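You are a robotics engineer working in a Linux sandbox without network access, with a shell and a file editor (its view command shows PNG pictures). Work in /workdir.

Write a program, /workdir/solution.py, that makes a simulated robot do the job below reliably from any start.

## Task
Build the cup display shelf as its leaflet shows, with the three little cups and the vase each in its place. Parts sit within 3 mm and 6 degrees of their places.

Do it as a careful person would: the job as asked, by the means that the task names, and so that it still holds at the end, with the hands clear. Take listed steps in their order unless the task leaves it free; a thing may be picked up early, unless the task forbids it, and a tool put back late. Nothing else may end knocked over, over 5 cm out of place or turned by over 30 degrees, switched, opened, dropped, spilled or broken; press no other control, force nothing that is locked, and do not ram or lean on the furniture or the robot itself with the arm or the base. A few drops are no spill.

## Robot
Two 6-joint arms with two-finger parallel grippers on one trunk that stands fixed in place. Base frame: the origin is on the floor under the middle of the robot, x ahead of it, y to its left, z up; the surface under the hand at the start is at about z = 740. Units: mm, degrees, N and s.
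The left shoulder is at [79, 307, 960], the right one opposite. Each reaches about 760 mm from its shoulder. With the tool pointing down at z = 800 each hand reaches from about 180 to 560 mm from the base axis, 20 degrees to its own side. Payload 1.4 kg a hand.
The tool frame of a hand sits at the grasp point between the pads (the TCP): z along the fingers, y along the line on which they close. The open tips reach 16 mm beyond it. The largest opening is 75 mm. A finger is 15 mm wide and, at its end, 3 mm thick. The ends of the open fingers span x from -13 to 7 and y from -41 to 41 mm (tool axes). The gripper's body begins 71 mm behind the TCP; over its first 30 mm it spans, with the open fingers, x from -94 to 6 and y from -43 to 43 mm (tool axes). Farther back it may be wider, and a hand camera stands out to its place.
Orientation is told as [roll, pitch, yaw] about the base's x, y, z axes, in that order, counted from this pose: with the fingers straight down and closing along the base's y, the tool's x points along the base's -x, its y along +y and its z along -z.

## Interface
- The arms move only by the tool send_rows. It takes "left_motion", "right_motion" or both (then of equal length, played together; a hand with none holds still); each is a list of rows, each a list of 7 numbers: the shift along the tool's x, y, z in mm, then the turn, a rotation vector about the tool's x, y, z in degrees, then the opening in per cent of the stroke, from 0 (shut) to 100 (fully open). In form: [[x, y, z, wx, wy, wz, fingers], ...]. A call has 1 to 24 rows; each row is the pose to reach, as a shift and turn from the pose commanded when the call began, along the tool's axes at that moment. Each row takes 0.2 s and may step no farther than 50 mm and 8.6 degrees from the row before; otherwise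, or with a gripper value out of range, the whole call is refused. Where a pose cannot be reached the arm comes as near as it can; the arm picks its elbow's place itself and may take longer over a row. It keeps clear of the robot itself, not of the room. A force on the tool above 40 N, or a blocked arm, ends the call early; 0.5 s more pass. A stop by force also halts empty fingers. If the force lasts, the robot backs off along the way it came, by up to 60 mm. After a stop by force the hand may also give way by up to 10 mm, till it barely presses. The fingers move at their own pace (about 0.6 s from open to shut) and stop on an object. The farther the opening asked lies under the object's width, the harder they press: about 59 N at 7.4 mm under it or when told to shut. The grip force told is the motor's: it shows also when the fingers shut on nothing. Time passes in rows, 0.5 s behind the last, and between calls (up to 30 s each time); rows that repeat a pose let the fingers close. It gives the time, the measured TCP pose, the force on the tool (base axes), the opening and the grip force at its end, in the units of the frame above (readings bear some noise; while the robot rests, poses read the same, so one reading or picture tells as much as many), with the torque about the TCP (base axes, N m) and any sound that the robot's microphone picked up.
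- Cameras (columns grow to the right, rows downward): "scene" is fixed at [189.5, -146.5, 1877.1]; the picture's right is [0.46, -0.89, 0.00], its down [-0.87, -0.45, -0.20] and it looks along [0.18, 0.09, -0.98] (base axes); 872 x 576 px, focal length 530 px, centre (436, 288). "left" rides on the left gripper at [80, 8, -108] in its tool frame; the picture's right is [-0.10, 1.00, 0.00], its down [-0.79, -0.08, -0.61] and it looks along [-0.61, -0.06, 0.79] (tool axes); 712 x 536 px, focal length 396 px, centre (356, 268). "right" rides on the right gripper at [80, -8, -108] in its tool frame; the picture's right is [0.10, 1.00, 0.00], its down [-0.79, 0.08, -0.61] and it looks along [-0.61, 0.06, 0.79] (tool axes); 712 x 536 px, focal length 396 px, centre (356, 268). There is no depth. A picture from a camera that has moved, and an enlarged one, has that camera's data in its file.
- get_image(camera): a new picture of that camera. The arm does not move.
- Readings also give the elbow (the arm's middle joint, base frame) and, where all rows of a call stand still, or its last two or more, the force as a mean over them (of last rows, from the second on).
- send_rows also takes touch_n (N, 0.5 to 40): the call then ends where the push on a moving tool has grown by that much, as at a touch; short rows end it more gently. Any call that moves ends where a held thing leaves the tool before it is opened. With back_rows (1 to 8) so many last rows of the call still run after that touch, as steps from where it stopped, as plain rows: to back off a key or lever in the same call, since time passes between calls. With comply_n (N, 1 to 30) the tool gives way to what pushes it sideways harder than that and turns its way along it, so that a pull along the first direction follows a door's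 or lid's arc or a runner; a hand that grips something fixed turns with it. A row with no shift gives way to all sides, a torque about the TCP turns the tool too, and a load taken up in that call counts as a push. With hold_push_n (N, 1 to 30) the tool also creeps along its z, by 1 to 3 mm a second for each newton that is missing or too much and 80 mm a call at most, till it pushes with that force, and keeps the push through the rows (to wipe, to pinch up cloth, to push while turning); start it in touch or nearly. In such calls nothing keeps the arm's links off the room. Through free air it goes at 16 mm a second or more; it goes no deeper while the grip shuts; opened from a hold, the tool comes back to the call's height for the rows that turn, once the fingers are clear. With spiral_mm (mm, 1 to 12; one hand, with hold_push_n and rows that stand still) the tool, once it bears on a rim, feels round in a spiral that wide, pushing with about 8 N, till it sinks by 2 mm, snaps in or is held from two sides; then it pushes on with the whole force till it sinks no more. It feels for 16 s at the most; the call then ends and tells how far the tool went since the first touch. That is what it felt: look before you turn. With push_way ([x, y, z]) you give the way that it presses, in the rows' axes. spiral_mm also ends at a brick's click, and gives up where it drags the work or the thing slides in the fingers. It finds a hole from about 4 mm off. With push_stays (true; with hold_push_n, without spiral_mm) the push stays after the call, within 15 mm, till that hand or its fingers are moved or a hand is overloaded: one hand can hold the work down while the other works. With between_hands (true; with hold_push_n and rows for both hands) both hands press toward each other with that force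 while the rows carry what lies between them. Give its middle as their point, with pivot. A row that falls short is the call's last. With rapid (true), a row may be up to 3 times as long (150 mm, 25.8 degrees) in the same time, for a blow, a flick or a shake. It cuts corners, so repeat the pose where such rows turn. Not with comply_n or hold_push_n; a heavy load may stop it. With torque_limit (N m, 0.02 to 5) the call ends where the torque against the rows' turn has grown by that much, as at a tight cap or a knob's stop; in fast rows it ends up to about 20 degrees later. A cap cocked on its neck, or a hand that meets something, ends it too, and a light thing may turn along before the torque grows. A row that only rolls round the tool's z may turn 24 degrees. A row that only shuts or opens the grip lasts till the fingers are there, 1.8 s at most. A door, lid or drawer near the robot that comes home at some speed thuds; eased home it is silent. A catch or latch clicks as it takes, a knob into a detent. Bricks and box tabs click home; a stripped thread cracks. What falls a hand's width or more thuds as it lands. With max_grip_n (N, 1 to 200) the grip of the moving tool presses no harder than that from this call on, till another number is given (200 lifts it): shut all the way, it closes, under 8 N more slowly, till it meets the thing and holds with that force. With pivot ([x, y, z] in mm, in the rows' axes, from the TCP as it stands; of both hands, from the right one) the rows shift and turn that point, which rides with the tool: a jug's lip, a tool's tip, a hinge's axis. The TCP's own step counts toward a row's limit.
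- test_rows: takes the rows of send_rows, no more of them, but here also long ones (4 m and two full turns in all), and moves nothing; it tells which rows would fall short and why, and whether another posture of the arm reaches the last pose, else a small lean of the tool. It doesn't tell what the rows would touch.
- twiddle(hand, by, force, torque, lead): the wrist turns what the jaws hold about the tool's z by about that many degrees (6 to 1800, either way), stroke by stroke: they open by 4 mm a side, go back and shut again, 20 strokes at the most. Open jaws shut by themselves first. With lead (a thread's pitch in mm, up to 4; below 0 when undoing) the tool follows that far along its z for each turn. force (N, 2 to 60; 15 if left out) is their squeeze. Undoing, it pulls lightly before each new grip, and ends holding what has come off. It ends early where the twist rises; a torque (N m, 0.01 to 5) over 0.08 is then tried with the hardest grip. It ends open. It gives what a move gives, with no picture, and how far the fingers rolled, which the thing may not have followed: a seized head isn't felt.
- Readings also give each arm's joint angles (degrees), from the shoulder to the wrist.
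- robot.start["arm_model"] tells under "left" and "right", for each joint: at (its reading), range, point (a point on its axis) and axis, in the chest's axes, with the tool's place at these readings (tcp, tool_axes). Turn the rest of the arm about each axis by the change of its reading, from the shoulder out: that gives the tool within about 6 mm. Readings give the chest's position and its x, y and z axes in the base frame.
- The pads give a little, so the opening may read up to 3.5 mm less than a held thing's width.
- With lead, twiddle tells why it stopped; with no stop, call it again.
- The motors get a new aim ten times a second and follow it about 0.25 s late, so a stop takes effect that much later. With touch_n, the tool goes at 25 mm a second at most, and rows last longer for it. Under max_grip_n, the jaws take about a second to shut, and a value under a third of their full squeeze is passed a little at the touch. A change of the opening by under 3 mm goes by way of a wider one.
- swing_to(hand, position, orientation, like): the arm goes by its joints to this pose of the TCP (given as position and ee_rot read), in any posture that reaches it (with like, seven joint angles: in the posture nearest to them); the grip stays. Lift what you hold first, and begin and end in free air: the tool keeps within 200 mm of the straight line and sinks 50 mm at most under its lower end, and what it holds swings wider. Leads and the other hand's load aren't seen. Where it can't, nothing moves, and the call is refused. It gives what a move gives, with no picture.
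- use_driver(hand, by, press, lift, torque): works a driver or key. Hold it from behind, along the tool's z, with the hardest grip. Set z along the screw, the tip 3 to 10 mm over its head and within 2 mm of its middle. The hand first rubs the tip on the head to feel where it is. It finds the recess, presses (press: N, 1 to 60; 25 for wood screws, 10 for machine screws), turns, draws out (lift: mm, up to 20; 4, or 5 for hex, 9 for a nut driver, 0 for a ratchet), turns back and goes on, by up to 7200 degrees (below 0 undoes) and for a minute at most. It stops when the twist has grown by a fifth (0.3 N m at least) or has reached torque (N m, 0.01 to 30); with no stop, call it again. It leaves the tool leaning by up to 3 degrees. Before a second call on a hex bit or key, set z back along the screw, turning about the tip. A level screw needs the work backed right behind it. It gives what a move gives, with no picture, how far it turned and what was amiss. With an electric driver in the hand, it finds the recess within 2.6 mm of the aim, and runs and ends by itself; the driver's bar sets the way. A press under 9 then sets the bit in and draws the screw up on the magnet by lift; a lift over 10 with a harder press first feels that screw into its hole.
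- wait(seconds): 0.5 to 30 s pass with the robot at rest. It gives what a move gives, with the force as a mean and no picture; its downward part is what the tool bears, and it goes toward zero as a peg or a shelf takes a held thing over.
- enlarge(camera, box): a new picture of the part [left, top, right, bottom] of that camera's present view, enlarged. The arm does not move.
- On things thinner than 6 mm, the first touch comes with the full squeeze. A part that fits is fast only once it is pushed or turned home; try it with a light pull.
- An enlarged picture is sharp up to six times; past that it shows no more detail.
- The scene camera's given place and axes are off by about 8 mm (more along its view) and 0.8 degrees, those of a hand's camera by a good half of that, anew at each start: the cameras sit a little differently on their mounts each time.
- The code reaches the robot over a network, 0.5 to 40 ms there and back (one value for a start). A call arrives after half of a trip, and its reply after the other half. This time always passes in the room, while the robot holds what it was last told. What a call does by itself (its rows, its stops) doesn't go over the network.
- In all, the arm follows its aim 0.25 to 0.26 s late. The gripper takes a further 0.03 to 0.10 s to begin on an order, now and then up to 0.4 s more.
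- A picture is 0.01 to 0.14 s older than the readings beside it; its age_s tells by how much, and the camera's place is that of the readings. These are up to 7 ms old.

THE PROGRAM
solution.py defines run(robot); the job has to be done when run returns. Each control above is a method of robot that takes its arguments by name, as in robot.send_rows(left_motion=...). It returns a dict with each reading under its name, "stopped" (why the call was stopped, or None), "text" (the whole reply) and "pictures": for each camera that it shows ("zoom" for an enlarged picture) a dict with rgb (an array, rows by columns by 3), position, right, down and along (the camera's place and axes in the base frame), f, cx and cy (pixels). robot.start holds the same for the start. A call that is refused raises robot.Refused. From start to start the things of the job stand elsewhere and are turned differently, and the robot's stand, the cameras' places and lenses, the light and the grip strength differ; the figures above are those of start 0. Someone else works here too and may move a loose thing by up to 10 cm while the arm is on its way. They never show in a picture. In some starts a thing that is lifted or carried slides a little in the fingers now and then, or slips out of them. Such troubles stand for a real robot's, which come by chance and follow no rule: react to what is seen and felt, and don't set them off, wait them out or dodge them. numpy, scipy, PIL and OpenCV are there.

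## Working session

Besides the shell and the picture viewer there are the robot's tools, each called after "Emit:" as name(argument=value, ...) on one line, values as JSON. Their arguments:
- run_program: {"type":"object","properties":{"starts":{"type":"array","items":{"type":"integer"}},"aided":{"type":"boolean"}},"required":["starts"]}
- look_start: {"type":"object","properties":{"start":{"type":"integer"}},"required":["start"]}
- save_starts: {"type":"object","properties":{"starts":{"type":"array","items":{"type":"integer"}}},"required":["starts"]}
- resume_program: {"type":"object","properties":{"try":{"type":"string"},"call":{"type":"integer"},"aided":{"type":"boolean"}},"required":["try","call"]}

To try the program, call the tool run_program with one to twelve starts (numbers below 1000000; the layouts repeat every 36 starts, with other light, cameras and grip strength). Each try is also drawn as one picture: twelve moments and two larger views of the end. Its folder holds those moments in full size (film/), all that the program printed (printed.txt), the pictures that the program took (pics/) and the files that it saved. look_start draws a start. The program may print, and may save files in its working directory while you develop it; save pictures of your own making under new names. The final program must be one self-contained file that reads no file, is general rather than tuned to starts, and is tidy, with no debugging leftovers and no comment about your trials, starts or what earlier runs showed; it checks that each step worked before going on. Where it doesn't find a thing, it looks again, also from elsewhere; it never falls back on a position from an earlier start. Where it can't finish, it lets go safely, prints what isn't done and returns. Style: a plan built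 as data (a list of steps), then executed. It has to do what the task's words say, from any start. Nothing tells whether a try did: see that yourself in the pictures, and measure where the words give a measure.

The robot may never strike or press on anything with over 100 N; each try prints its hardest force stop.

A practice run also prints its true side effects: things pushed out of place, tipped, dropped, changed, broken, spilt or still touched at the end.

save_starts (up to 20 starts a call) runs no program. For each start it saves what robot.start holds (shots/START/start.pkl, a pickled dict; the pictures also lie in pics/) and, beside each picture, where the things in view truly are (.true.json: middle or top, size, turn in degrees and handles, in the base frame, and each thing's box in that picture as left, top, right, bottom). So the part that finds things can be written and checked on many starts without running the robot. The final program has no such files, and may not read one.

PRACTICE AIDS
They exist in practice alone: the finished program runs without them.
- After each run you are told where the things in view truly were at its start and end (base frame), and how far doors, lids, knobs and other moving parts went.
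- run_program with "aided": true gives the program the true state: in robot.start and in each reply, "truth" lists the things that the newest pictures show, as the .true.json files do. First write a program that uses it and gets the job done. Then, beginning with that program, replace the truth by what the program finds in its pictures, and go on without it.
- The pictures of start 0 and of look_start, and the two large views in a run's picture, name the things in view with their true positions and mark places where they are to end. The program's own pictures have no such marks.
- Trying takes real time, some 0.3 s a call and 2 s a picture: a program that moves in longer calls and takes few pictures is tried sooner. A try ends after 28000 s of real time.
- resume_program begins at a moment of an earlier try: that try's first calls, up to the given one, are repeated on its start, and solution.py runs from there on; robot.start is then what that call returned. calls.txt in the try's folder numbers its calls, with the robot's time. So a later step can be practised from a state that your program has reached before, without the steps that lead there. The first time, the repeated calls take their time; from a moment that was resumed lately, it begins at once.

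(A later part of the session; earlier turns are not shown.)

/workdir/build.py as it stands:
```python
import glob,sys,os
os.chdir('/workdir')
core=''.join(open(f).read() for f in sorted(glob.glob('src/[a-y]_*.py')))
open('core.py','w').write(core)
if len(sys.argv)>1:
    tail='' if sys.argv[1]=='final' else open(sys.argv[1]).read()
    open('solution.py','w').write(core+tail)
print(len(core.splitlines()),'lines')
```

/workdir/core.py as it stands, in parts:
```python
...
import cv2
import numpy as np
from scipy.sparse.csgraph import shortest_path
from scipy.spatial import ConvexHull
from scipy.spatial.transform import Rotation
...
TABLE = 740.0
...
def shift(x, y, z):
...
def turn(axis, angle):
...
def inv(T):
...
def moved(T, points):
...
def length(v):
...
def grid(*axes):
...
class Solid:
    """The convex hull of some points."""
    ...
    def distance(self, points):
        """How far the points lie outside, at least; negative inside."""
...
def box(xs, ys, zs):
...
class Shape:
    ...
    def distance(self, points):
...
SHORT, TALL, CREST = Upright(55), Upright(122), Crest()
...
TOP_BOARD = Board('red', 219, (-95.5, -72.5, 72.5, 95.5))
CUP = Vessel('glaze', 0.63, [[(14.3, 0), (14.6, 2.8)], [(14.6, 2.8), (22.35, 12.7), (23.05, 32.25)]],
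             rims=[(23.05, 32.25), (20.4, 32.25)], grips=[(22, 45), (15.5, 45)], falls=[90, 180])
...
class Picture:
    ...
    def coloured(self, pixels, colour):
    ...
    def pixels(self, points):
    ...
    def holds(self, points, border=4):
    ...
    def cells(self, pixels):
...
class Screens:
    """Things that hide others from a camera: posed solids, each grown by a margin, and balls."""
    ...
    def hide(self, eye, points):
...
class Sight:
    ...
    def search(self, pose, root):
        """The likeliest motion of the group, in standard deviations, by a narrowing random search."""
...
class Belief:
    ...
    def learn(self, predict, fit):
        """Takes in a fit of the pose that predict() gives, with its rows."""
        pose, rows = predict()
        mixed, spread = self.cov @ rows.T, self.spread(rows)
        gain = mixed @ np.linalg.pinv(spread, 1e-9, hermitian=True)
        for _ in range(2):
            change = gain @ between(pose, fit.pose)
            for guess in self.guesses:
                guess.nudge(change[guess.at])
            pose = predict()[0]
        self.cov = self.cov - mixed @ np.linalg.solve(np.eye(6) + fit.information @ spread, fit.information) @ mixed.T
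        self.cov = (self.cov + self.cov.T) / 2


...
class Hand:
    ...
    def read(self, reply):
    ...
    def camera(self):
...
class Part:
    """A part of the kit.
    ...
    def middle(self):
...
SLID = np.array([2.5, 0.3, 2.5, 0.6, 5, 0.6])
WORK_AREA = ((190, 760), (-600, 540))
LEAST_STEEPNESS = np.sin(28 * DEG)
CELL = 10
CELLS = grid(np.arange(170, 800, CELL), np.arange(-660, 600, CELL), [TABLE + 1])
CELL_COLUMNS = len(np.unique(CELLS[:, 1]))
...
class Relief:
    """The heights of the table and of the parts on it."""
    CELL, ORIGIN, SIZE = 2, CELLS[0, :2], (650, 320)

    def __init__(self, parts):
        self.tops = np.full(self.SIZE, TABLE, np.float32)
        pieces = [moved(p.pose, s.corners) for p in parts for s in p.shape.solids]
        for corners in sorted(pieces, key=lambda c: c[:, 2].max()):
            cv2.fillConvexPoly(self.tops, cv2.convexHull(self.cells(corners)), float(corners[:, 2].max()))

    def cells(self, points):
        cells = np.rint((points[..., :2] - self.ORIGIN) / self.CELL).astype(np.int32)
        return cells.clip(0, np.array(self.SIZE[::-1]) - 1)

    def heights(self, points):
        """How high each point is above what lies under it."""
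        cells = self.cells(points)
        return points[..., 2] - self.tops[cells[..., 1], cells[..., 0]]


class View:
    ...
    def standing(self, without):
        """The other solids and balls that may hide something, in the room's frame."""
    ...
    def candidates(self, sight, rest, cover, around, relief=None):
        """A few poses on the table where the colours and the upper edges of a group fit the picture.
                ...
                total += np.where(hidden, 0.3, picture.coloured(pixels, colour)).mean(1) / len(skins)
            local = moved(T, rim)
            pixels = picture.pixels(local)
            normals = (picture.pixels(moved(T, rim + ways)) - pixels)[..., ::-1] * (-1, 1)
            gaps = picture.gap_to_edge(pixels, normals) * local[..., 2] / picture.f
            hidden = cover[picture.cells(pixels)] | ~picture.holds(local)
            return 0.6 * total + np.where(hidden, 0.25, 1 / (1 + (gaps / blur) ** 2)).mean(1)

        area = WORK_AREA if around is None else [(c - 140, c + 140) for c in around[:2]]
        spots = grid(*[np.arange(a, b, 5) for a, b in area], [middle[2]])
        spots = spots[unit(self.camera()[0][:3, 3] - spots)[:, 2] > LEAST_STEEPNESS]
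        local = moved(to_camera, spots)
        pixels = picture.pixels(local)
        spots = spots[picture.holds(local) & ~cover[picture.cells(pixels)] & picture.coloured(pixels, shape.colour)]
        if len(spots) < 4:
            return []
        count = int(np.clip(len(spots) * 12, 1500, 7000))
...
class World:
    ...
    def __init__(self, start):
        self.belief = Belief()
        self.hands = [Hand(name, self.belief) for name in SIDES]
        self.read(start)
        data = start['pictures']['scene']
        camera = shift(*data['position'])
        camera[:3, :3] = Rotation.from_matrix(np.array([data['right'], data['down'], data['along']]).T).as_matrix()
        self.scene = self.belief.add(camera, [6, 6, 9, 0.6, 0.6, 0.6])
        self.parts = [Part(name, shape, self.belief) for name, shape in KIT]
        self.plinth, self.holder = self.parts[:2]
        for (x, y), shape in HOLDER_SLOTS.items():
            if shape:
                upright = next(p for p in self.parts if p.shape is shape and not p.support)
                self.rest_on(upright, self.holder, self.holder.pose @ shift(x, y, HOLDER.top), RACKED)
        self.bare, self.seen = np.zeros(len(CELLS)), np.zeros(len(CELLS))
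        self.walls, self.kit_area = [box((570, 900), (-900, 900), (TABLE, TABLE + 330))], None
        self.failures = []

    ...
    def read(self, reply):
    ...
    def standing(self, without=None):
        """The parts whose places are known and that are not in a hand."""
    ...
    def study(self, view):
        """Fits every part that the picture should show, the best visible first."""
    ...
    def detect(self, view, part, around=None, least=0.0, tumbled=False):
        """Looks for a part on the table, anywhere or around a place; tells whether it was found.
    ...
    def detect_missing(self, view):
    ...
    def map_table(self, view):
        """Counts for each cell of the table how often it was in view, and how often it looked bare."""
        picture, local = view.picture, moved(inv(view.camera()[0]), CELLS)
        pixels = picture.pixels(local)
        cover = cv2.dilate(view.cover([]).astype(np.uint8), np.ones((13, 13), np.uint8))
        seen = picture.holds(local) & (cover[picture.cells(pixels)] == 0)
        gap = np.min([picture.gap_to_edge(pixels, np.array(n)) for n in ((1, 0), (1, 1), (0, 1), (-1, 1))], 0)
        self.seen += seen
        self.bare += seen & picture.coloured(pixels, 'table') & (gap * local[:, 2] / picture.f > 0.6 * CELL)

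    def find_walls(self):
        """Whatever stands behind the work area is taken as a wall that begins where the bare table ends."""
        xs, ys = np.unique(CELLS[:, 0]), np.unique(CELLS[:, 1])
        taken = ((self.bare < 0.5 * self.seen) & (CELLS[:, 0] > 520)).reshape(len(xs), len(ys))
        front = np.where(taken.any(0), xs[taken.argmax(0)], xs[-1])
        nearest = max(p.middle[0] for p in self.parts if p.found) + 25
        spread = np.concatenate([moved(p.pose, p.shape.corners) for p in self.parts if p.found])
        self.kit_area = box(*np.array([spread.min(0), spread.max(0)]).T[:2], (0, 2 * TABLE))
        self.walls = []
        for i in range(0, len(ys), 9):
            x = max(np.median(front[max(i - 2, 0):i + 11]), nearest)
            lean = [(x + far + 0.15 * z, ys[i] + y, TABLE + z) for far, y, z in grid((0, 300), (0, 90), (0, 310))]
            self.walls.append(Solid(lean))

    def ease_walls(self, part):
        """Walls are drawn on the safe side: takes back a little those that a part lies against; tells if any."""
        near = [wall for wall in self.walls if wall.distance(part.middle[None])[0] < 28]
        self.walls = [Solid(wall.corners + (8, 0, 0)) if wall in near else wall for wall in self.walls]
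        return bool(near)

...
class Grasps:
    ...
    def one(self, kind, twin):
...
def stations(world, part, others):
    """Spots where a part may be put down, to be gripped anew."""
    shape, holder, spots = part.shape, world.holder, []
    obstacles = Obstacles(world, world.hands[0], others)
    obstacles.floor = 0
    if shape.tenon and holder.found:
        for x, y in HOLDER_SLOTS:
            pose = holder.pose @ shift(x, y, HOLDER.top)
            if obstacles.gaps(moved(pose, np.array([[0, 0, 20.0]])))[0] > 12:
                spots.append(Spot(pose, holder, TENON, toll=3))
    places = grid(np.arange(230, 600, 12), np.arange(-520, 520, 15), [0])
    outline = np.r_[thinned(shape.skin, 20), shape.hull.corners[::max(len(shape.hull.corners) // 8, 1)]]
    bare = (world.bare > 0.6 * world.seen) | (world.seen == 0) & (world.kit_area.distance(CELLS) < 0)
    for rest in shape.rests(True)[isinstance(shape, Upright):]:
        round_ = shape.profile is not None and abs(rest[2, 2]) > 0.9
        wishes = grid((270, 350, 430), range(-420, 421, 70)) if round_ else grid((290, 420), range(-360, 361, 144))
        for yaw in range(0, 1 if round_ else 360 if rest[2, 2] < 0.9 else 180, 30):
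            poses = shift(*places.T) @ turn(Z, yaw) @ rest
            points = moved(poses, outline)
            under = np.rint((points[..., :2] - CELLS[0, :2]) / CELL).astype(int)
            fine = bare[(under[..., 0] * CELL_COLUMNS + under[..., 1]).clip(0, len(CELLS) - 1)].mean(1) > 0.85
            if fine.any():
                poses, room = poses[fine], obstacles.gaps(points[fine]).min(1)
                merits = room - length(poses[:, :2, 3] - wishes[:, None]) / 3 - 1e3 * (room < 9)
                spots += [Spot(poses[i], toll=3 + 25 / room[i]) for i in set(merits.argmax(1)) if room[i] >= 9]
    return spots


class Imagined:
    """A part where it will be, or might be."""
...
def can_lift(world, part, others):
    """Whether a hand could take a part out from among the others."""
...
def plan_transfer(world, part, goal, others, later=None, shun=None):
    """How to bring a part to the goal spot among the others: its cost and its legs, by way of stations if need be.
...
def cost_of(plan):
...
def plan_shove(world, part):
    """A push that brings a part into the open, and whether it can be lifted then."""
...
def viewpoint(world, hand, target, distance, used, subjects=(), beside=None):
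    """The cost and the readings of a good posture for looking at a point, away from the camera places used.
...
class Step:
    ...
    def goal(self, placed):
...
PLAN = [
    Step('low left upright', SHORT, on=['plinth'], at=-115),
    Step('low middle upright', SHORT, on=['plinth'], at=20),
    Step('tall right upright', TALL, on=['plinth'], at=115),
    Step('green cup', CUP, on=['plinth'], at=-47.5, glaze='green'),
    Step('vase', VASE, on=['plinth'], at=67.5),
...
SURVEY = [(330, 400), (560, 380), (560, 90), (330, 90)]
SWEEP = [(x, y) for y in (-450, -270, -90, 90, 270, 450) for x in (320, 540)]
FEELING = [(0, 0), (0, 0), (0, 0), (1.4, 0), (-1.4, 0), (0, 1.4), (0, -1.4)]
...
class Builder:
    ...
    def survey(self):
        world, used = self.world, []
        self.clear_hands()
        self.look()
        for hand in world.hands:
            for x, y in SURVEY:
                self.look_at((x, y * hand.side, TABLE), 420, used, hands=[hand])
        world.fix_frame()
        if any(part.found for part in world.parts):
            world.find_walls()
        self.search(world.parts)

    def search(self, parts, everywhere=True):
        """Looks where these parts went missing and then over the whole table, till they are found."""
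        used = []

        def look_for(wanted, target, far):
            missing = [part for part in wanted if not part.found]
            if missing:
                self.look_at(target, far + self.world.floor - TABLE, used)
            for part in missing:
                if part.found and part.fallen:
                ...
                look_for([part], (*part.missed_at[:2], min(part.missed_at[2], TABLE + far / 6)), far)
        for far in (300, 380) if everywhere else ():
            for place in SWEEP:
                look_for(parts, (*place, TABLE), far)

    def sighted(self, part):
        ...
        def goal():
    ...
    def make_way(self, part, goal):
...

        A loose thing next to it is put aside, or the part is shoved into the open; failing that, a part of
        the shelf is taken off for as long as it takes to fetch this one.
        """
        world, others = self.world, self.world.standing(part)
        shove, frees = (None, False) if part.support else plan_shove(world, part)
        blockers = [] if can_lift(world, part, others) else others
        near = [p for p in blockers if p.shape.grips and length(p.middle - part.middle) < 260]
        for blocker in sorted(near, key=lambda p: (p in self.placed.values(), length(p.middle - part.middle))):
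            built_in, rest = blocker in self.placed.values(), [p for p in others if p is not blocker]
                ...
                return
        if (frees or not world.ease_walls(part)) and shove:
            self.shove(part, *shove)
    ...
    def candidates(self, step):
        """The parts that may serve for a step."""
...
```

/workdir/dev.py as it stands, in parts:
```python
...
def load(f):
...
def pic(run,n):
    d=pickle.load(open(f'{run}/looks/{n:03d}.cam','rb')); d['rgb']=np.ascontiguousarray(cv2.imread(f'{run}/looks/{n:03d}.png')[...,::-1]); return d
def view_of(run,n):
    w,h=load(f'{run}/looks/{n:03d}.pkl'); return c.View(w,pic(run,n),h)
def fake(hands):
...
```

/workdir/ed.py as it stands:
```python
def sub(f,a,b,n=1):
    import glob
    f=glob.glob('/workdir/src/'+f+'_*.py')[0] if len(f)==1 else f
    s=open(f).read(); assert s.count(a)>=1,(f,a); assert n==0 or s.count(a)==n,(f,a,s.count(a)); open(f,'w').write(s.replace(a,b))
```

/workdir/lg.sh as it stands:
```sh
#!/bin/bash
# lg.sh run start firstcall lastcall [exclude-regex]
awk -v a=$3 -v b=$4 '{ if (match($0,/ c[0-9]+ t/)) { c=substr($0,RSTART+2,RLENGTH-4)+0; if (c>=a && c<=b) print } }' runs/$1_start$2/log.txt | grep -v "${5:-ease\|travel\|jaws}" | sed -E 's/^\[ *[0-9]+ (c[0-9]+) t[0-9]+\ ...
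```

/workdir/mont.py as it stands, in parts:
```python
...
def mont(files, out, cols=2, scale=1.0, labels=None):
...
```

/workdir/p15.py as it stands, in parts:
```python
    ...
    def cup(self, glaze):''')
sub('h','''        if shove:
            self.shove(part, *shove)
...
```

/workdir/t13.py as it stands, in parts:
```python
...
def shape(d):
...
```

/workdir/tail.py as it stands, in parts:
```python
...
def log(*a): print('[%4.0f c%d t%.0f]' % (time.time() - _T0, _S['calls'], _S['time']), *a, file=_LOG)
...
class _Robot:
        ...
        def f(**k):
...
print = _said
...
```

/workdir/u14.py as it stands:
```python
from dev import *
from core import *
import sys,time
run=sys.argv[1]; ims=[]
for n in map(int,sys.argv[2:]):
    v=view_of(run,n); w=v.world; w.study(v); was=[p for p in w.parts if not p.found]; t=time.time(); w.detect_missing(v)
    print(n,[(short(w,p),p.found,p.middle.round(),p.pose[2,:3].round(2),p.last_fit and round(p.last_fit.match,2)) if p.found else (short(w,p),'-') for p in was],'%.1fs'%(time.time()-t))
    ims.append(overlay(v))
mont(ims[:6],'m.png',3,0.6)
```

View /workdir/m.png

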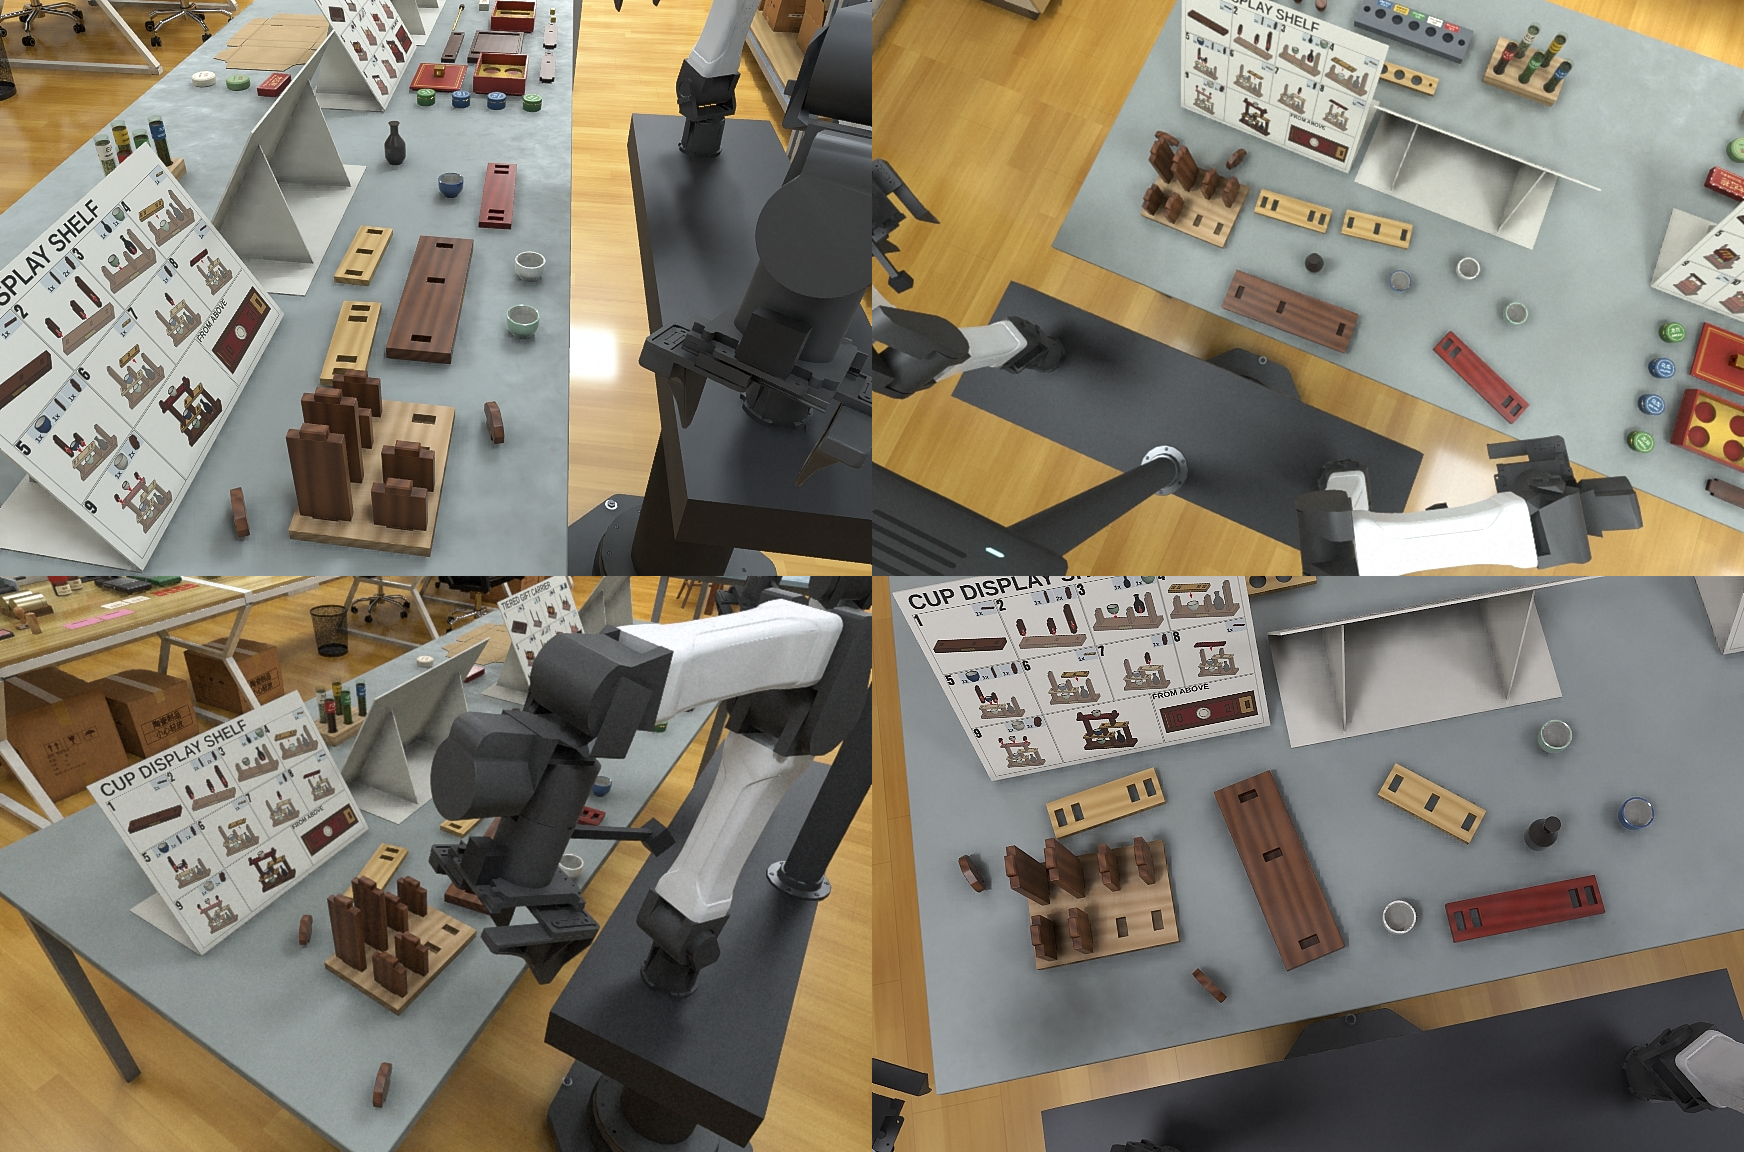

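```bash
cd /workdir; export OMP_NUM_THREADS=1; cat > u22.py <<'E'
from dev import *
from core import *
def cam(s):
    run=glob.glob('runs/*_start%d'%s)[-1]; b,_,_=load(sorted(glob.glob(run+'/snap_*.pkl'),key=lambda f:int(f.split('_')[-1][:-4]))[-1]); return b.world.scene.value,pic(run,1)
def hit(s,u,v,axis,val):
    C,d=cam(s); r=C[:3,:3]@[(u-d['cx'])/d['f'],(v-d['cy'])/d['f'],1]; return (C[:3,3]+r*(val-C[axis,3])/r[axis]).round()
a=hit(24,199,378,2,742); b=hit(24,370,253,2,742); print('24 leaflet foot',a,b,'top',hit(24,87,209,1,a[1]),hit(24,298,114,1,b[1]))
a=hit(21,145,570,2,742); b=hit(21,281,320,2,742); print('21 leaflet foot',a,b,'top',hit(21,146,148,1,b[1]))
a=hit(21,305,294,2,742); b=hit(21,365,166,2,742); print('21 stand foot',a,b,'top',hit(21,252,137,1,a[1]),hit(21,321,53,1,b[1]))
print('21 struts',hit(21,313,262,2,742),hit(21,350,186,2,742),hit(21,260,147,1,hit(21,313,262,2,742)[1]))
a=hit(22,1291-872,747-576,2,742); b=hit(22,1562-872,696-576,2,742); print('22 stand foot',a,b,'top',hit(22,1279-872,632-576,1,a[1]))
print('22 leaflet',hit(22,990-872,779-576,2,742),hit(22,1271-872,724-576,2,742),'table corner',hit(22,937-872,1093-576,2,740))
print('24 table corner',hit(24,385,575,2,740),hit(24,0,284,2,740))
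print('19 table corner',hit(19,1054-872,246,2,740),'tins',hit(19,1640-872,438,2,766),hit(19,1673-872,331,2,766), 'leaflet',hit(19,1182-872,107,2,742),hit(19,1349-872,177,2,742))
E
python u22.py
```

```text
24 leaflet foot [702. 568. 742.] [697. 146. 742.] top [ 846.  568. 1006.] [ 849.  146. 1004.]
21 leaflet foot [690. 508. 742.] [680. 102. 742.] top [ 821.  102. 1003.]
21 stand foot [663.  37. 742.] [ 667. -381.  742.] top [707.  37. 995.] [ 734. -381.  961.]
21 struts [675. -47. 742.] [ 677. -298.  742.] [734. -47. 938.]
22 stand foot [604.  55. 742.] [ 608. -366.  742.] top [656.  55. 989.]
22 leaflet [638. 502. 742.] [646.  78. 742.] table corner [204. 618. 740.]
24 table corner [261. 644. 740.] [1222.  629.  740.]
19 table corner [263. 452. 740.] tins [ 347. -847.  766.] [ 582. -851.  766.] leaflet [673. 325. 742.] [657. -98. 742.]
```

```bash
cd /workdir; export OMP_NUM_THREADS=1; cat > u23.py <<'E'
from dev import *
from core import *
b,tag,st=load('runs/026_start21/snap_580.pkl'); w=b.world
for lean in (0.15,0.45):
  for foot in (640,700):
    w.walls=[Solid([(foot+far+lean*z,y,TABLE+z) for far,y,z in grid((0,300),(-600,600),(0,310))])]
    for d in (40,62):
      out=[]
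      for y in (100,300,480):
        out.append(''.join('#' if can_lift(w,Imagined(CREST,shift(foot-d,y,751)@turn(Z,yaw)),[]) else '.' for yaw in range(0,180,15)))
      print(lean,foot,d,*out)
E
time python u23.py
```

```text
0.15 640 40 ############ ############ ############
0.15 640 62 ############ ############ ############
0.15 700 40 ########.### ############ ############
0.15 700 62 ############ ############ ############
0.45 640 40 ############ ############ ############
0.45 640 62 ############ ############ ############
0.45 700 40 ############ ############ ############
0.45 700 62 ############ ############ ############
real	0m4.222s
user	0m4.148s
sys	0m0.056s
```

```bash
cd /workdir; export OMP_NUM_THREADS=1; cat > p17.py <<'E'
from ed import sub
sub('a','''import numpy as np
''','''import numpy as np
from scipy.ndimage import maximum_filter, median_filter, minimum_filter
''')
sub('e','WORK_AREA = ((190, 760), (-600, 540))','WORK_AREA = ((190, 760), (-670, 700))')
sub('e','np.arange(-660, 600, CELL)','np.arange(-720, 740, CELL)')
sub('e','(650, 320)','(740, 320)')
sub('e','''        self.bare, self.seen = np.zeros(len(CELLS)), np.zeros(len(CELLS))
''','''        self.glances = []
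''')
sub('e','''        """Counts for each cell of the table how often it was in view, and how often it looked bare."""''','''        """Notes from where a picture was taken, which cells of the table it shows, and which of them look bare."""''')
sub('e','''        self.seen += seen
        self.bare += seen & picture.coloured(pixels, 'table') & (gap * local[:, 2] / picture.f > 0.6 * CELL)
''','''        bare = seen & picture.coloured(pixels, 'table') & (gap * local[:, 2] / picture.f > 0.6 * CELL)
        self.glances.append((view.camera()[0][:3, 3], np.array([seen, bare])))

    def table_map(self):
        """How often each cell was in view, and how often it looked bare."""
        return sum(cells.astype(int) for _, cells in self.glances)
''')
import re
s=open('/workdir/src/e_world.py').read()
a=s.index('    def find_walls(self):'); b=s.index('    def ease_walls(')
s=s[:a]+'''    def find_walls(self):
        """Whatever stands behind the work area is taken as a wall that begins where the bare table ends."""
        parts = self.standing()
        screens = Screens([(p.shape.hull, p.pose, 12) for p in parts])
        self.glances = [(eye, cells & ~screens.hide(eye, CELLS)) for eye, cells in self.glances]
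        seen, bare = self.table_map()
        xs, ys = np.unique(CELLS[:, 0]), np.unique(CELLS[:, 1])
        taken = ((bare < 0.5 * seen) & (CELLS[:, 0] > 520)).reshape(len(xs), len(ys))
        front = np.where(taken.any(0), xs[taken.argmax(0)], xs[-1])
        front = maximum_filter(minimum_filter(median_filter(front, 7), 15), 11)
        self.walls = []
        for x, stretch in itertools.groupby(zip(front, ys), lambda f: max(f[0], *(p.middle[0] + 25 for p in parts))):
            ends = [y + side * CELL / 2 for _, y in stretch for side in (-1, 1)]
            corners = grid((0, 300), (ends[0], ends[-1]), (0, 310))
            self.walls.append(Solid([(x + far + 0.15 * z, y, TABLE + z) for far, y, z in corners]))
        spread = np.concatenate([moved(p.pose, p.shape.corners) for p in parts])
        self.kit_area = box(*np.array([spread.min(0), spread.max(0)]).T[:2], (0, 2 * TABLE))

'''+s[b:]
open('/workdir/src/e_world.py','w').write(s)
sub('f','''    bare = (world.bare > 0.6 * world.seen) | (world.seen == 0) & (world.kit_area.distance(CELLS) < 0)
''','''    seen, bare = world.table_map()
    bare = (bare > 0.6 * seen) | (seen == 0) & (world.kit_area.distance(CELLS) < 0)
''')
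E
cp -r src src_bak6; python p17.py; python build.py; cat > u24.py <<'E'
# redo the table map from a run's survey looks, and draw the walls into the scene picture
from dev import *
from core import *
import sys,os
ims=[]
for s in sys.argv[1:]:
    run=[r for r in sorted(glob.glob('runs/*_start'+s)) if 'think' in open(r+'/log.txt').read()][-1]
    b,tag,st=load(sorted(glob.glob(run+'/snap_*.pkl'),key=lambda f:int(f.split('_')[-1][:-4]))[0]); W=b.world; W.glances=[]
    old=[(int(q.corners[:,0].min())) for q in W.walls]
    for n in range(1,10):
        v=view_of(run,n); v.world.glances=[]; v.world.study(v); v.world.detect_missing(v); v.world.map_table(v); W.glances+=v.world.glances
        if n==1: pic1=v.picture
    W.find_walls(); print(s,[p.name for p in v.world.parts if not p.found],'near %d'%max(p.middle[0] for p in W.standing()),' '.join('%d:%d'%(q.corners[:,1].min(),q.corners[:,0].min()) for q in W.walls))
    img=pic1.rgb.copy(); C=inv(W.scene.value); seen,bare=W.table_map()
    p=moved(C,CELLS[(bare<0.5*seen)&(CELLS[:,0]>520)]); p=p[pic1.holds(p)]
    for u in pic1.pixels(p).astype(int): cv2.circle(img,tuple(map(int,u)),1,(0,0,255),-1)
    for q in W.walls:
        x=q.corners[:,0].min(); p=moved(C,np.array([[x,q.corners[:,1].min(),TABLE],[x,q.corners[:,1].max(),TABLE]]))
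        if p[:,2].min()>20: uv=pic1.pixels(p).astype(int); cv2.line(img,tuple(map(int,uv[0])),tuple(map(int,uv[1])),(255,0,0),2,cv2.LINE_AA)
    ims.append(img)
mont(ims,'m.png',3,0.7 if len(ims)>4 else 1)
E
time python u24.py 18 19 20 21 22 23 24 25 82
```

```text
2409 lines
18 [] near 623 -725:648 -615:670 -595:680 -585:710 -575:790 -385:660 105:700 395:690 495:700 625:648
19 [] near 594 -725:790 -555:650 -435:640 -205:650 -65:660 245:670 435:619
20 [] near 660 -725:685 -635:730 -595:790 -415:710 -405:700 -265:690 -185:700 -5:690 45:700 75:710 205:700 405:690 585:685
21 [] near 612 -725:637 -645:670 -615:680 -605:700 -595:710 -585:750 -575:790 -415:640 -335:660 65:670 295:680 455:637
22 [] near 566 -725:591 -635:620 -615:630 -595:650 -585:710 -575:790 -415:780 -405:770 -395:610 -375:600 95:610 105:640 315:630 595:591
23 [] near 616 -725:641 -645:670 -605:690 -595:760 -585:770 -565:790 -415:660 -405:650 -235:641 -155:650 65:660 75:690 405:680 445:670 585:641
24 ['crest'] near 650 -725:675 -605:680 -575:690 -565:700 -555:720 -545:790 -355:675 125:690 635:675
25 ['top board', 'crest', 'crest'] near 510 -725:790 -565:720 -555:710 -545:700 -525:690 -515:680 -505:570 -485:560 -275:550 -215:540 65:535 165:570 495:535
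82 ['top board'] near 601 -725:626 -655:650 -645:790 -505:780 -465:760 -455:626 25:640 535:626
real	1m5.846s
user	1m4.474s
sys	0m0.470s
```

View /workdir/m.png

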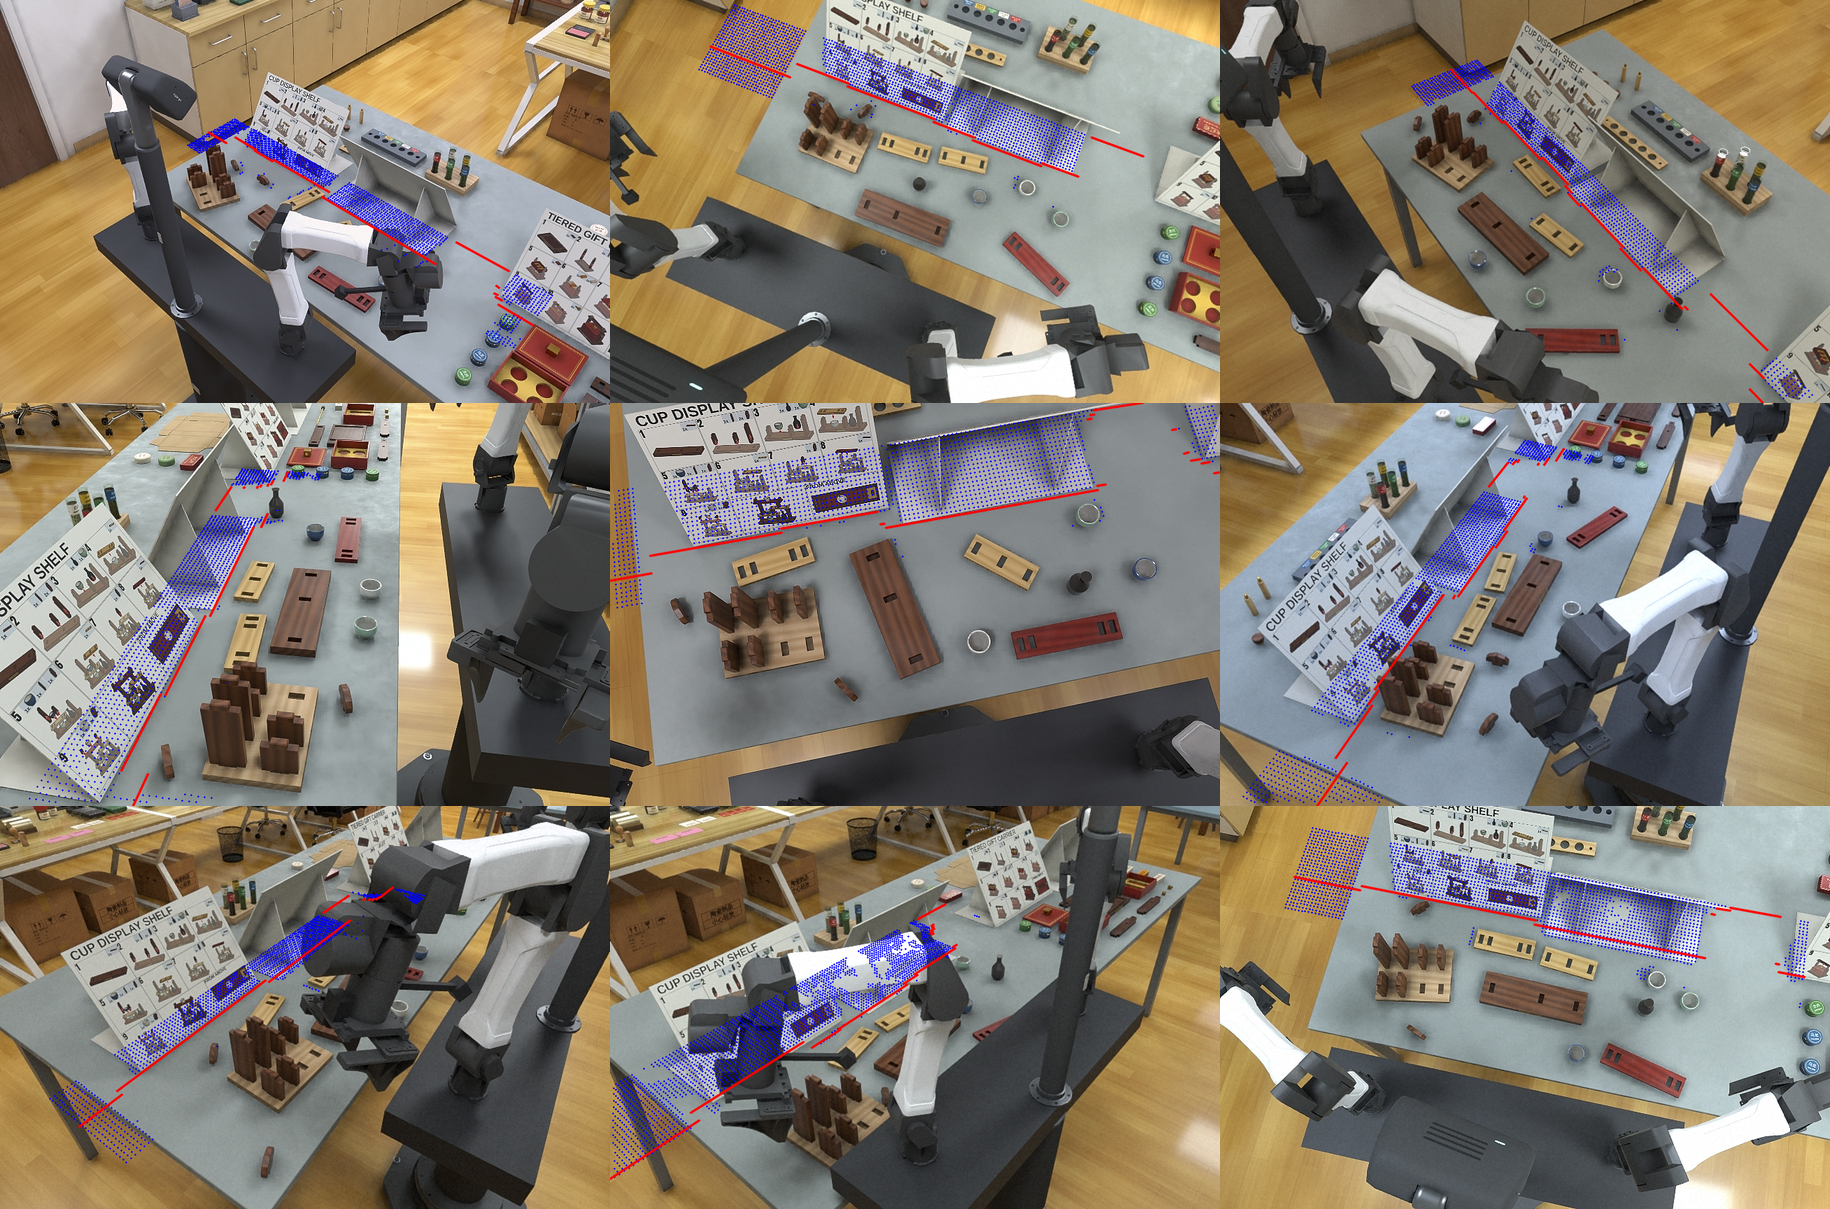

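```bash
cd /workdir; export OMP_NUM_THREADS=1; cat > p18.py <<'E'
from ed import sub
sub('e','WORK_AREA = ((190, 760), (-670, 700))','WORK_AREA = ((170, 760), (-670, 700))')
sub('e','box((570, 900), (-900, 900), (TABLE, TABLE + 330))','box((540, 900), (-900, 900), (TABLE, TABLE + 330))')
sub('e','''        taken = ((bare < 0.5 * seen) & (CELLS[:, 0] > 520)).reshape(len(xs), len(ys))
''','''        farthest = max(p.middle[0] for p in parts)
        taken = ((bare < 0.5 * seen) & (CELLS[:, 0] > farthest)).reshape(len(xs), len(ys))
''')
sub('e','lambda f: max(f[0], *(p.middle[0] + 25 for p in parts))):','lambda f: max(f[0], farthest + 25)):')
sub('e','wall.distance(part.middle[None])[0] < 28]','wall.distance(part.middle[None])[0] < 36]')
sub('e','wall.corners + (8, 0, 0)','wall.corners + (10, 0, 0)')
sub('h','''        A loose thing next to it is put aside, or the part is shoved into the open; failing that, a part of
        the shelf is taken off for as long as it takes to fetch this one.
        """
        world, others = self.world, self.world.standing(part)
        shove, frees = (None, False) if part.support else plan_shove(world, part)
        blockers = [] if can_lift(world, part, others) else others
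        near = [p for p in blockers if p.shape.grips and length(p.middle - part.middle) < 260]
''','''        Less room is left to a wall, or a loose thing next to it is put aside, or the part is shoved into the open;
        failing that, a part of the shelf is taken off for as long as it takes to fetch this one.
        """
        world, others = self.world, self.world.standing(part)
        shut_in = not can_lift(world, part, others)
        if shut_in and world.ease_walls(part):
            return
        shove, frees = (None, False) if part.support else plan_shove(world, part)
        near = [p for p in others if shut_in and p.shape.grips and length(p.middle - part.middle) < 260]
''')
sub('h','        if (frees or not world.ease_walls(part)) and shove:','        if shove:')
sub('h','for y in (-450, -270, -90, 90, 270, 450) for x in (320, 540)]','for y in range(570, -571, -190) for x in (300, 530)]')
sub('h','''        if any(part.found for part in world.parts):
            world.find_walls()
        self.search(world.parts)
''','''        for _ in range(2):
            if world.standing():
                world.find_walls()
            self.search(world.parts)
            if all(part.found for part in world.parts) and mapped:
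                break
''')
sub('h','''        for _ in range(2):
            if world.standing():
                world.find_walls()
            self.search(world.parts)
            if all(part.found for part in world.parts) and mapped:
                break
''','''        world.find_walls()
        self.search(world.parts)
        world.find_walls()
''')
sub('e','''        parts = self.standing()
        screens =''','''        parts = self.standing()
        if not parts:
            return
        screens =''')
sub('u24.py',"(CELLS[:,0]>520)","(CELLS[:,0]>450)")
sub('dev.py',"def view_of(run,n):\n    w,h=load(f'{run}/looks/{n:03d}.pkl');","def view_of(run,n):\n    w,h=load(f'{run}/looks/{n:03d}.pkl'); w.__dict__.setdefault('glances',[]);")
E
python p18.py; python build.py tail.py; grep -n "kit_area" src/*.py; python u24.py 18 19 20 21 22 23 24 25 82 74 75 78 81 83 84 86 | cut -c1-220; python u14.py runs/026_start24 $(seq 10 33) | grep True | cut -c1-200
```

```text
2414 lines
src/e_world.py:289:        self.walls, self.kit_area = [box((540, 900), (-900, 900), (TABLE, TABLE + 330))], None
src/e_world.py:301:        return max(tops + [TABLE if self.kit_area and self.holder.found else TABLE + 150])
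src/e_world.py:487:        if points[:, 2].min() < TABLE - 5 or self.kit_area and outside.mean() < (0.35 if part.fallen else 1):
src/e_world.py:575:        self.kit_area = box(*np.array([spread.min(0), spread.max(0)]).T[:2], (0, 2 * TABLE))
src/f_plan.py:293:    bare = (bare > 0.6 * seen) | (seen == 0) & (world.kit_area.distance(CELLS) < 0)
src/h_job.py:59:        if hand and hand.width > 70 and not world.kit_area:
18 [] near 623 -725:648 -625:670 -595:680 -585:710 -575:790 -385:660 105:700 625:648
19 [] near 594 -725:790 -555:650 -435:640 -205:650 -65:660 245:670 435:619
20 [] near 660 -725:685 -645:720 -635:730 -605:750 -595:790 -415:710 -405:700 75:710 215:700 415:690 595:685
21 [] near 612 -725:637 -645:670 -615:680 -605:700 -595:710 -585:750 -575:790 -435:650 -415:640 -335:660 65:670 255:680 575:637
22 [] near 566 -725:591 -635:620 -615:630 -595:650 -585:710 -575:790 -415:780 -405:770 -395:610 -375:600 85:610 95:630 595:591
23 [] near 616 -725:641 -645:660 -635:670 -605:690 -595:760 -585:770 -565:790 -405:660 -395:650 65:660 75:690 405:680 445:670 585:641
24 ['crest'] near 650 -725:790 -655:690 -565:700 -555:720 -545:790 -345:675 125:690 635:675
25 ['top board', 'crest', 'crest'] near 510 -725:790 -565:720 -555:710 -545:700 -525:690 -515:680 -505:570 -485:560 -455:550 -215:540 65:535 195:570 495:535
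82 ['top board'] near 601 -725:626 -655:640 -645:790 -505:780 -455:626 25:640 365:630 535:626
74 [] near 658 -725:790 -545:780 -535:730 -525:720 -215:730 -135:740 -65:750 185:740 305:730 455:683
75 ['crest'] near 559 -725:584 -685:630 -665:640 -645:660 -635:680 -625:710 -615:730 -605:790 -455:760 -445:620 -435:610 -345:600 -45:590 -35:584 35:600 45:620 265:630 545:584
78 [] near 533 -725:610 -675:620 -665:790 -495:700 -485:690 -475:680 -465:600 115:610 205:620 415:630 525:558
81 [] near 575 -725:790 -525:770 -515:760 -505:620 -495:610 -475:600 -35:610 -25:620 -15:630 275:620 485:600
83 [] near 527 -725:620 -655:640 -645:790 -455:610 -435:600 25:630 155:620 245:610 265:570 355:610 525:552
84 [] near 645 -725:770 -685:790 -505:710 -495:700 235:690 295:680 485:670
86 [] near 562 -725:790 -555:610 -545:590 -245:600 -235:610 -115:620 -65:630 425:587
20 [('crest13', True, array([310., 586., 760.]), array([-0.01,  0.  ,  1.  ]), np.float64(0.87))] 0.3s
32 [('crest13', True, array([310., 587., 760.]), array([ 0.02, -0.01,  1.  ]), np.float64(0.86))] 0.3s
33 [('crest13', True, array([310., 587., 760.]), array([-0.,  0.,  1.]), np.float64(0.83))] 0.3s
```

```bash
cd /workdir; export OMP_NUM_THREADS=1; cat > u25.py <<'E'
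# with an extra cup and crest to look for everywhere: does anything else get taken for them?
from dev import *
import core
from core import *
import sys
core.WORK_AREA=((170,760),(-900,700))
for s in sys.argv[1:]:
    run=glob.glob('runs/026_start'+s)[0]; N=len(glob.glob(run+'/looks/*.pkl')); hits=0; tried=0
    for n in list(range(1,34)):
        v=view_of(run,n); w=v.world
        if not v.picture.holds(moved(inv(v.camera()[0]),np.array([[380,-720,750.]]))).any(): continue
        tried+=1
        for shape in (CUP,CREST,TOP_BOARD):
            p=Part('extra',shape,w.belief); w.parts.append(p)
            if w.detect(v,p) and p.middle[1]<-620: print(s,n,shape.colour,p.middle.round(),p.last_fit and round(p.last_fit.match,2))
            p.found=False
    print(s,'looks',tried)
E
python u25.py 18 21 22 23 24
```

```text
18 1 glaze [ 544. -665.  756.] 0.87
18 looks 3
21 looks 2
22 looks 5
23 looks 5
24 looks 7
```

```bash
cd /workdir; export OMP_NUM_THREADS=1; cat > p19.py <<'E'
from ed import sub
sub('e','WORK_AREA = ((170, 760), (-670, 700))','WORK_AREA = ((170, 760), (-600, 700))\nWIDER_AREA = ((170, 790), (-720, 730))')
sub('e','area = WORK_AREA if around is None','area = self.world.area if around is None')
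sub('e','''        self.glances = []
''','''        self.area, self.glances = WORK_AREA, []
''')
sub('h','''        for far in (300, 380) if everywhere else ():
            for place in SWEEP:
                look_for(parts, (*place, TABLE), far)
''','''        for far, area in ((300, WORK_AREA), (380, WIDER_AREA)) if everywhere else ():
            self.world.area = area
            for place in SWEEP:
                look_for(parts, (*place, TABLE), far)
        self.world.area = WORK_AREA
''')
sub('dev.py',"w.__dict__.setdefault('glances',[]);","w.__dict__.setdefault('glances',[]); w.__dict__.setdefault('area',c.WORK_AREA);")
E
python p19.py; python build.py tail.py; cat > u26.py <<'E'
from dev import *
from core import *
import time
b,tag,st=load('runs/026_start21/snap_580.pkl'); W=b.world; W.glances=[]
for n in range(1,10):
    v=view_of('runs/026_start21',n); v.world.study(v); v.world.detect_missing(v); v.world.map_table(v); W.glances+=v.world.glances
b0,_,_=load('runs/026_start21/snap_25.pkl'); b0.world.glances=W.glances; b0.world.find_walls(); W.walls,W.glances=b0.world.walls,b0.world.glances
step=PLAN[-1]; part=b.candidates(step)[0]; t=time.time(); print(cost_of(plan_transfer(W,part,step.goal(b.placed),W.standing(part))),time.time()-t)
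W.glances*=30; t=time.time(); print(len(stations(W,part,W.standing(part))),time.time()-t)
for h in W.hands: print([round(viewpoint(b0.world,h,(x,y,TABLE),300,[])[0],1) for x,y in SWEEP])
E
python u26.py; ./lg.sh 026 25 666 714 | cut -c1-150
```

```text
2417 lines
15.28328557391578 6.781182527542114
224 1.521559715270996
[inf, inf, inf, inf, inf, inf, inf, inf, inf, inf, inf, inf, inf, inf]
[inf, inf, np.float64(4.3), np.float64(5.0), np.float64(2.5), np.float64(2.6), np.float64(1.5), np.float64(0.8), np.float64(0.7), np.float64(0.2), np.float64(1.1), np.float64(0.2), np.float64(1.3), np.float64(0.6)]
c666 look 207 left 7 good cup14(0.76 n94 d0.1)
c666 ===== left crest
c666 TRANSFER crest12 left w56 depth 30 tilt 20>20 [458. 345. 750.] -> [342. 69. 963.] GOAL q [ 10. 42. 7. -47. -20. -93.] [-37. 13. -1. -26. -16. -47
c670 look 208 left 4 good crest12(0.86 n126 d1.8)
c670 SAID left crest: it is hard to get at from this side
c670 ===== left crest
c670 TRANSFER crest12 left w12 depth 30 tilt 20>20 [458. 343. 750.] -> [342. 69. 963.] GOAL q [ 6. 34. 22. -76. 1. 1.] [-41. 13. -2. -26. 14. 44.]
c672 look 209 left 1 good crest12(0.90 n109 d0.1)
c673 slide l x1 way 35 err [0.9 0.7 1. ] 0.1deg w32.3
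c674 look 210 left 1 good crest12(0.87 n125 d0.0)
c676 slide l x1 free way 30 err [1.1 0.4 0.9] 0.3deg w32.3
c679 slide l x1 free way 13 err [ 0.4 0.1 -1.7] 0.1deg w11.0
c680 slide l x1 free way 31 err [-0.9 0.3 -2.1] 0.2deg w11.0
c681 look 211 left 1 good crest12(0.80 n107 d1.5)
c681 vague 1.82
c684 look 212 left 10 good crest12(0.83 n109 d0.7)
c684 vague 0.50
c685 slide l x1 way 25 err [-0.6 -0.5 -0.7] 0.2deg w11.0
c688 WATCH 0.99 far 371
c689 look 213 right 12 good !short8(0.46 n28 d0.1) crest12(0.61 n46 d1.0)
c690 look 214 left 11 good crest12(0.79 n107 d0.9)
c690 vague 0.23
c691 slide l x1 free way 9 err [-0.6 -0.9 0.3] 0.4deg w11.0
c692 slide l x1 free way 7 err [-0.2 -0.1 1.3] 0.3deg w11.0
c694 slide l x1 free way 65 err [-0.4 0.8 0.1] 0.3deg w32.0
c695 look 215 left 12 good crest12(0.65 n104 d0.3)
c696 look 216 right 12 good !short8(0.44 n25 d0.0) crest12(0.74 n50 d0.1)
c696 ===== right crest
c696 TRANSFER crest13 left w56 depth 30 tilt 22>30 [280. 167. 753.] -> [ 363. -120. 963.] GOAL q [ -27. 24. 37. -50. -20. -103.] [-51. 40. -39. -28. -
c701 look 217 left 8 good crest13(0.75 n126 d0.0)
c702 slide l x1 way 37 err [-2.5 1.3 -1.8] 0.2deg w75.0
c703 look 218 left 5 good crest13(0.72 n145 d0.0)
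c705 slide l x1 free way 30 err [-0.7 1.3 0.4] 0.1deg w75.0
c711 slide l x1 free way 13 err [0.1 0.9 0.7] 0.2deg w55.0
c712 slide l x1 free way 28 err [ 0.4 -0.1 0. ] 0.1deg w55.0
c713 look 219 left 5 good crest13(0.84 n156 d2.5)
c713 vague 0.42
c713 SAID right crest: out of reach
c713 ===== right crest
c713 TRANSFER crest13 left w56 depth 30 tilt 23>26 [276. 167. 795.] -> [482. 65. 751.] station q [ -27. 17. 35. -40. -20. -103.] [-27. 45. 2. -70. -15
```

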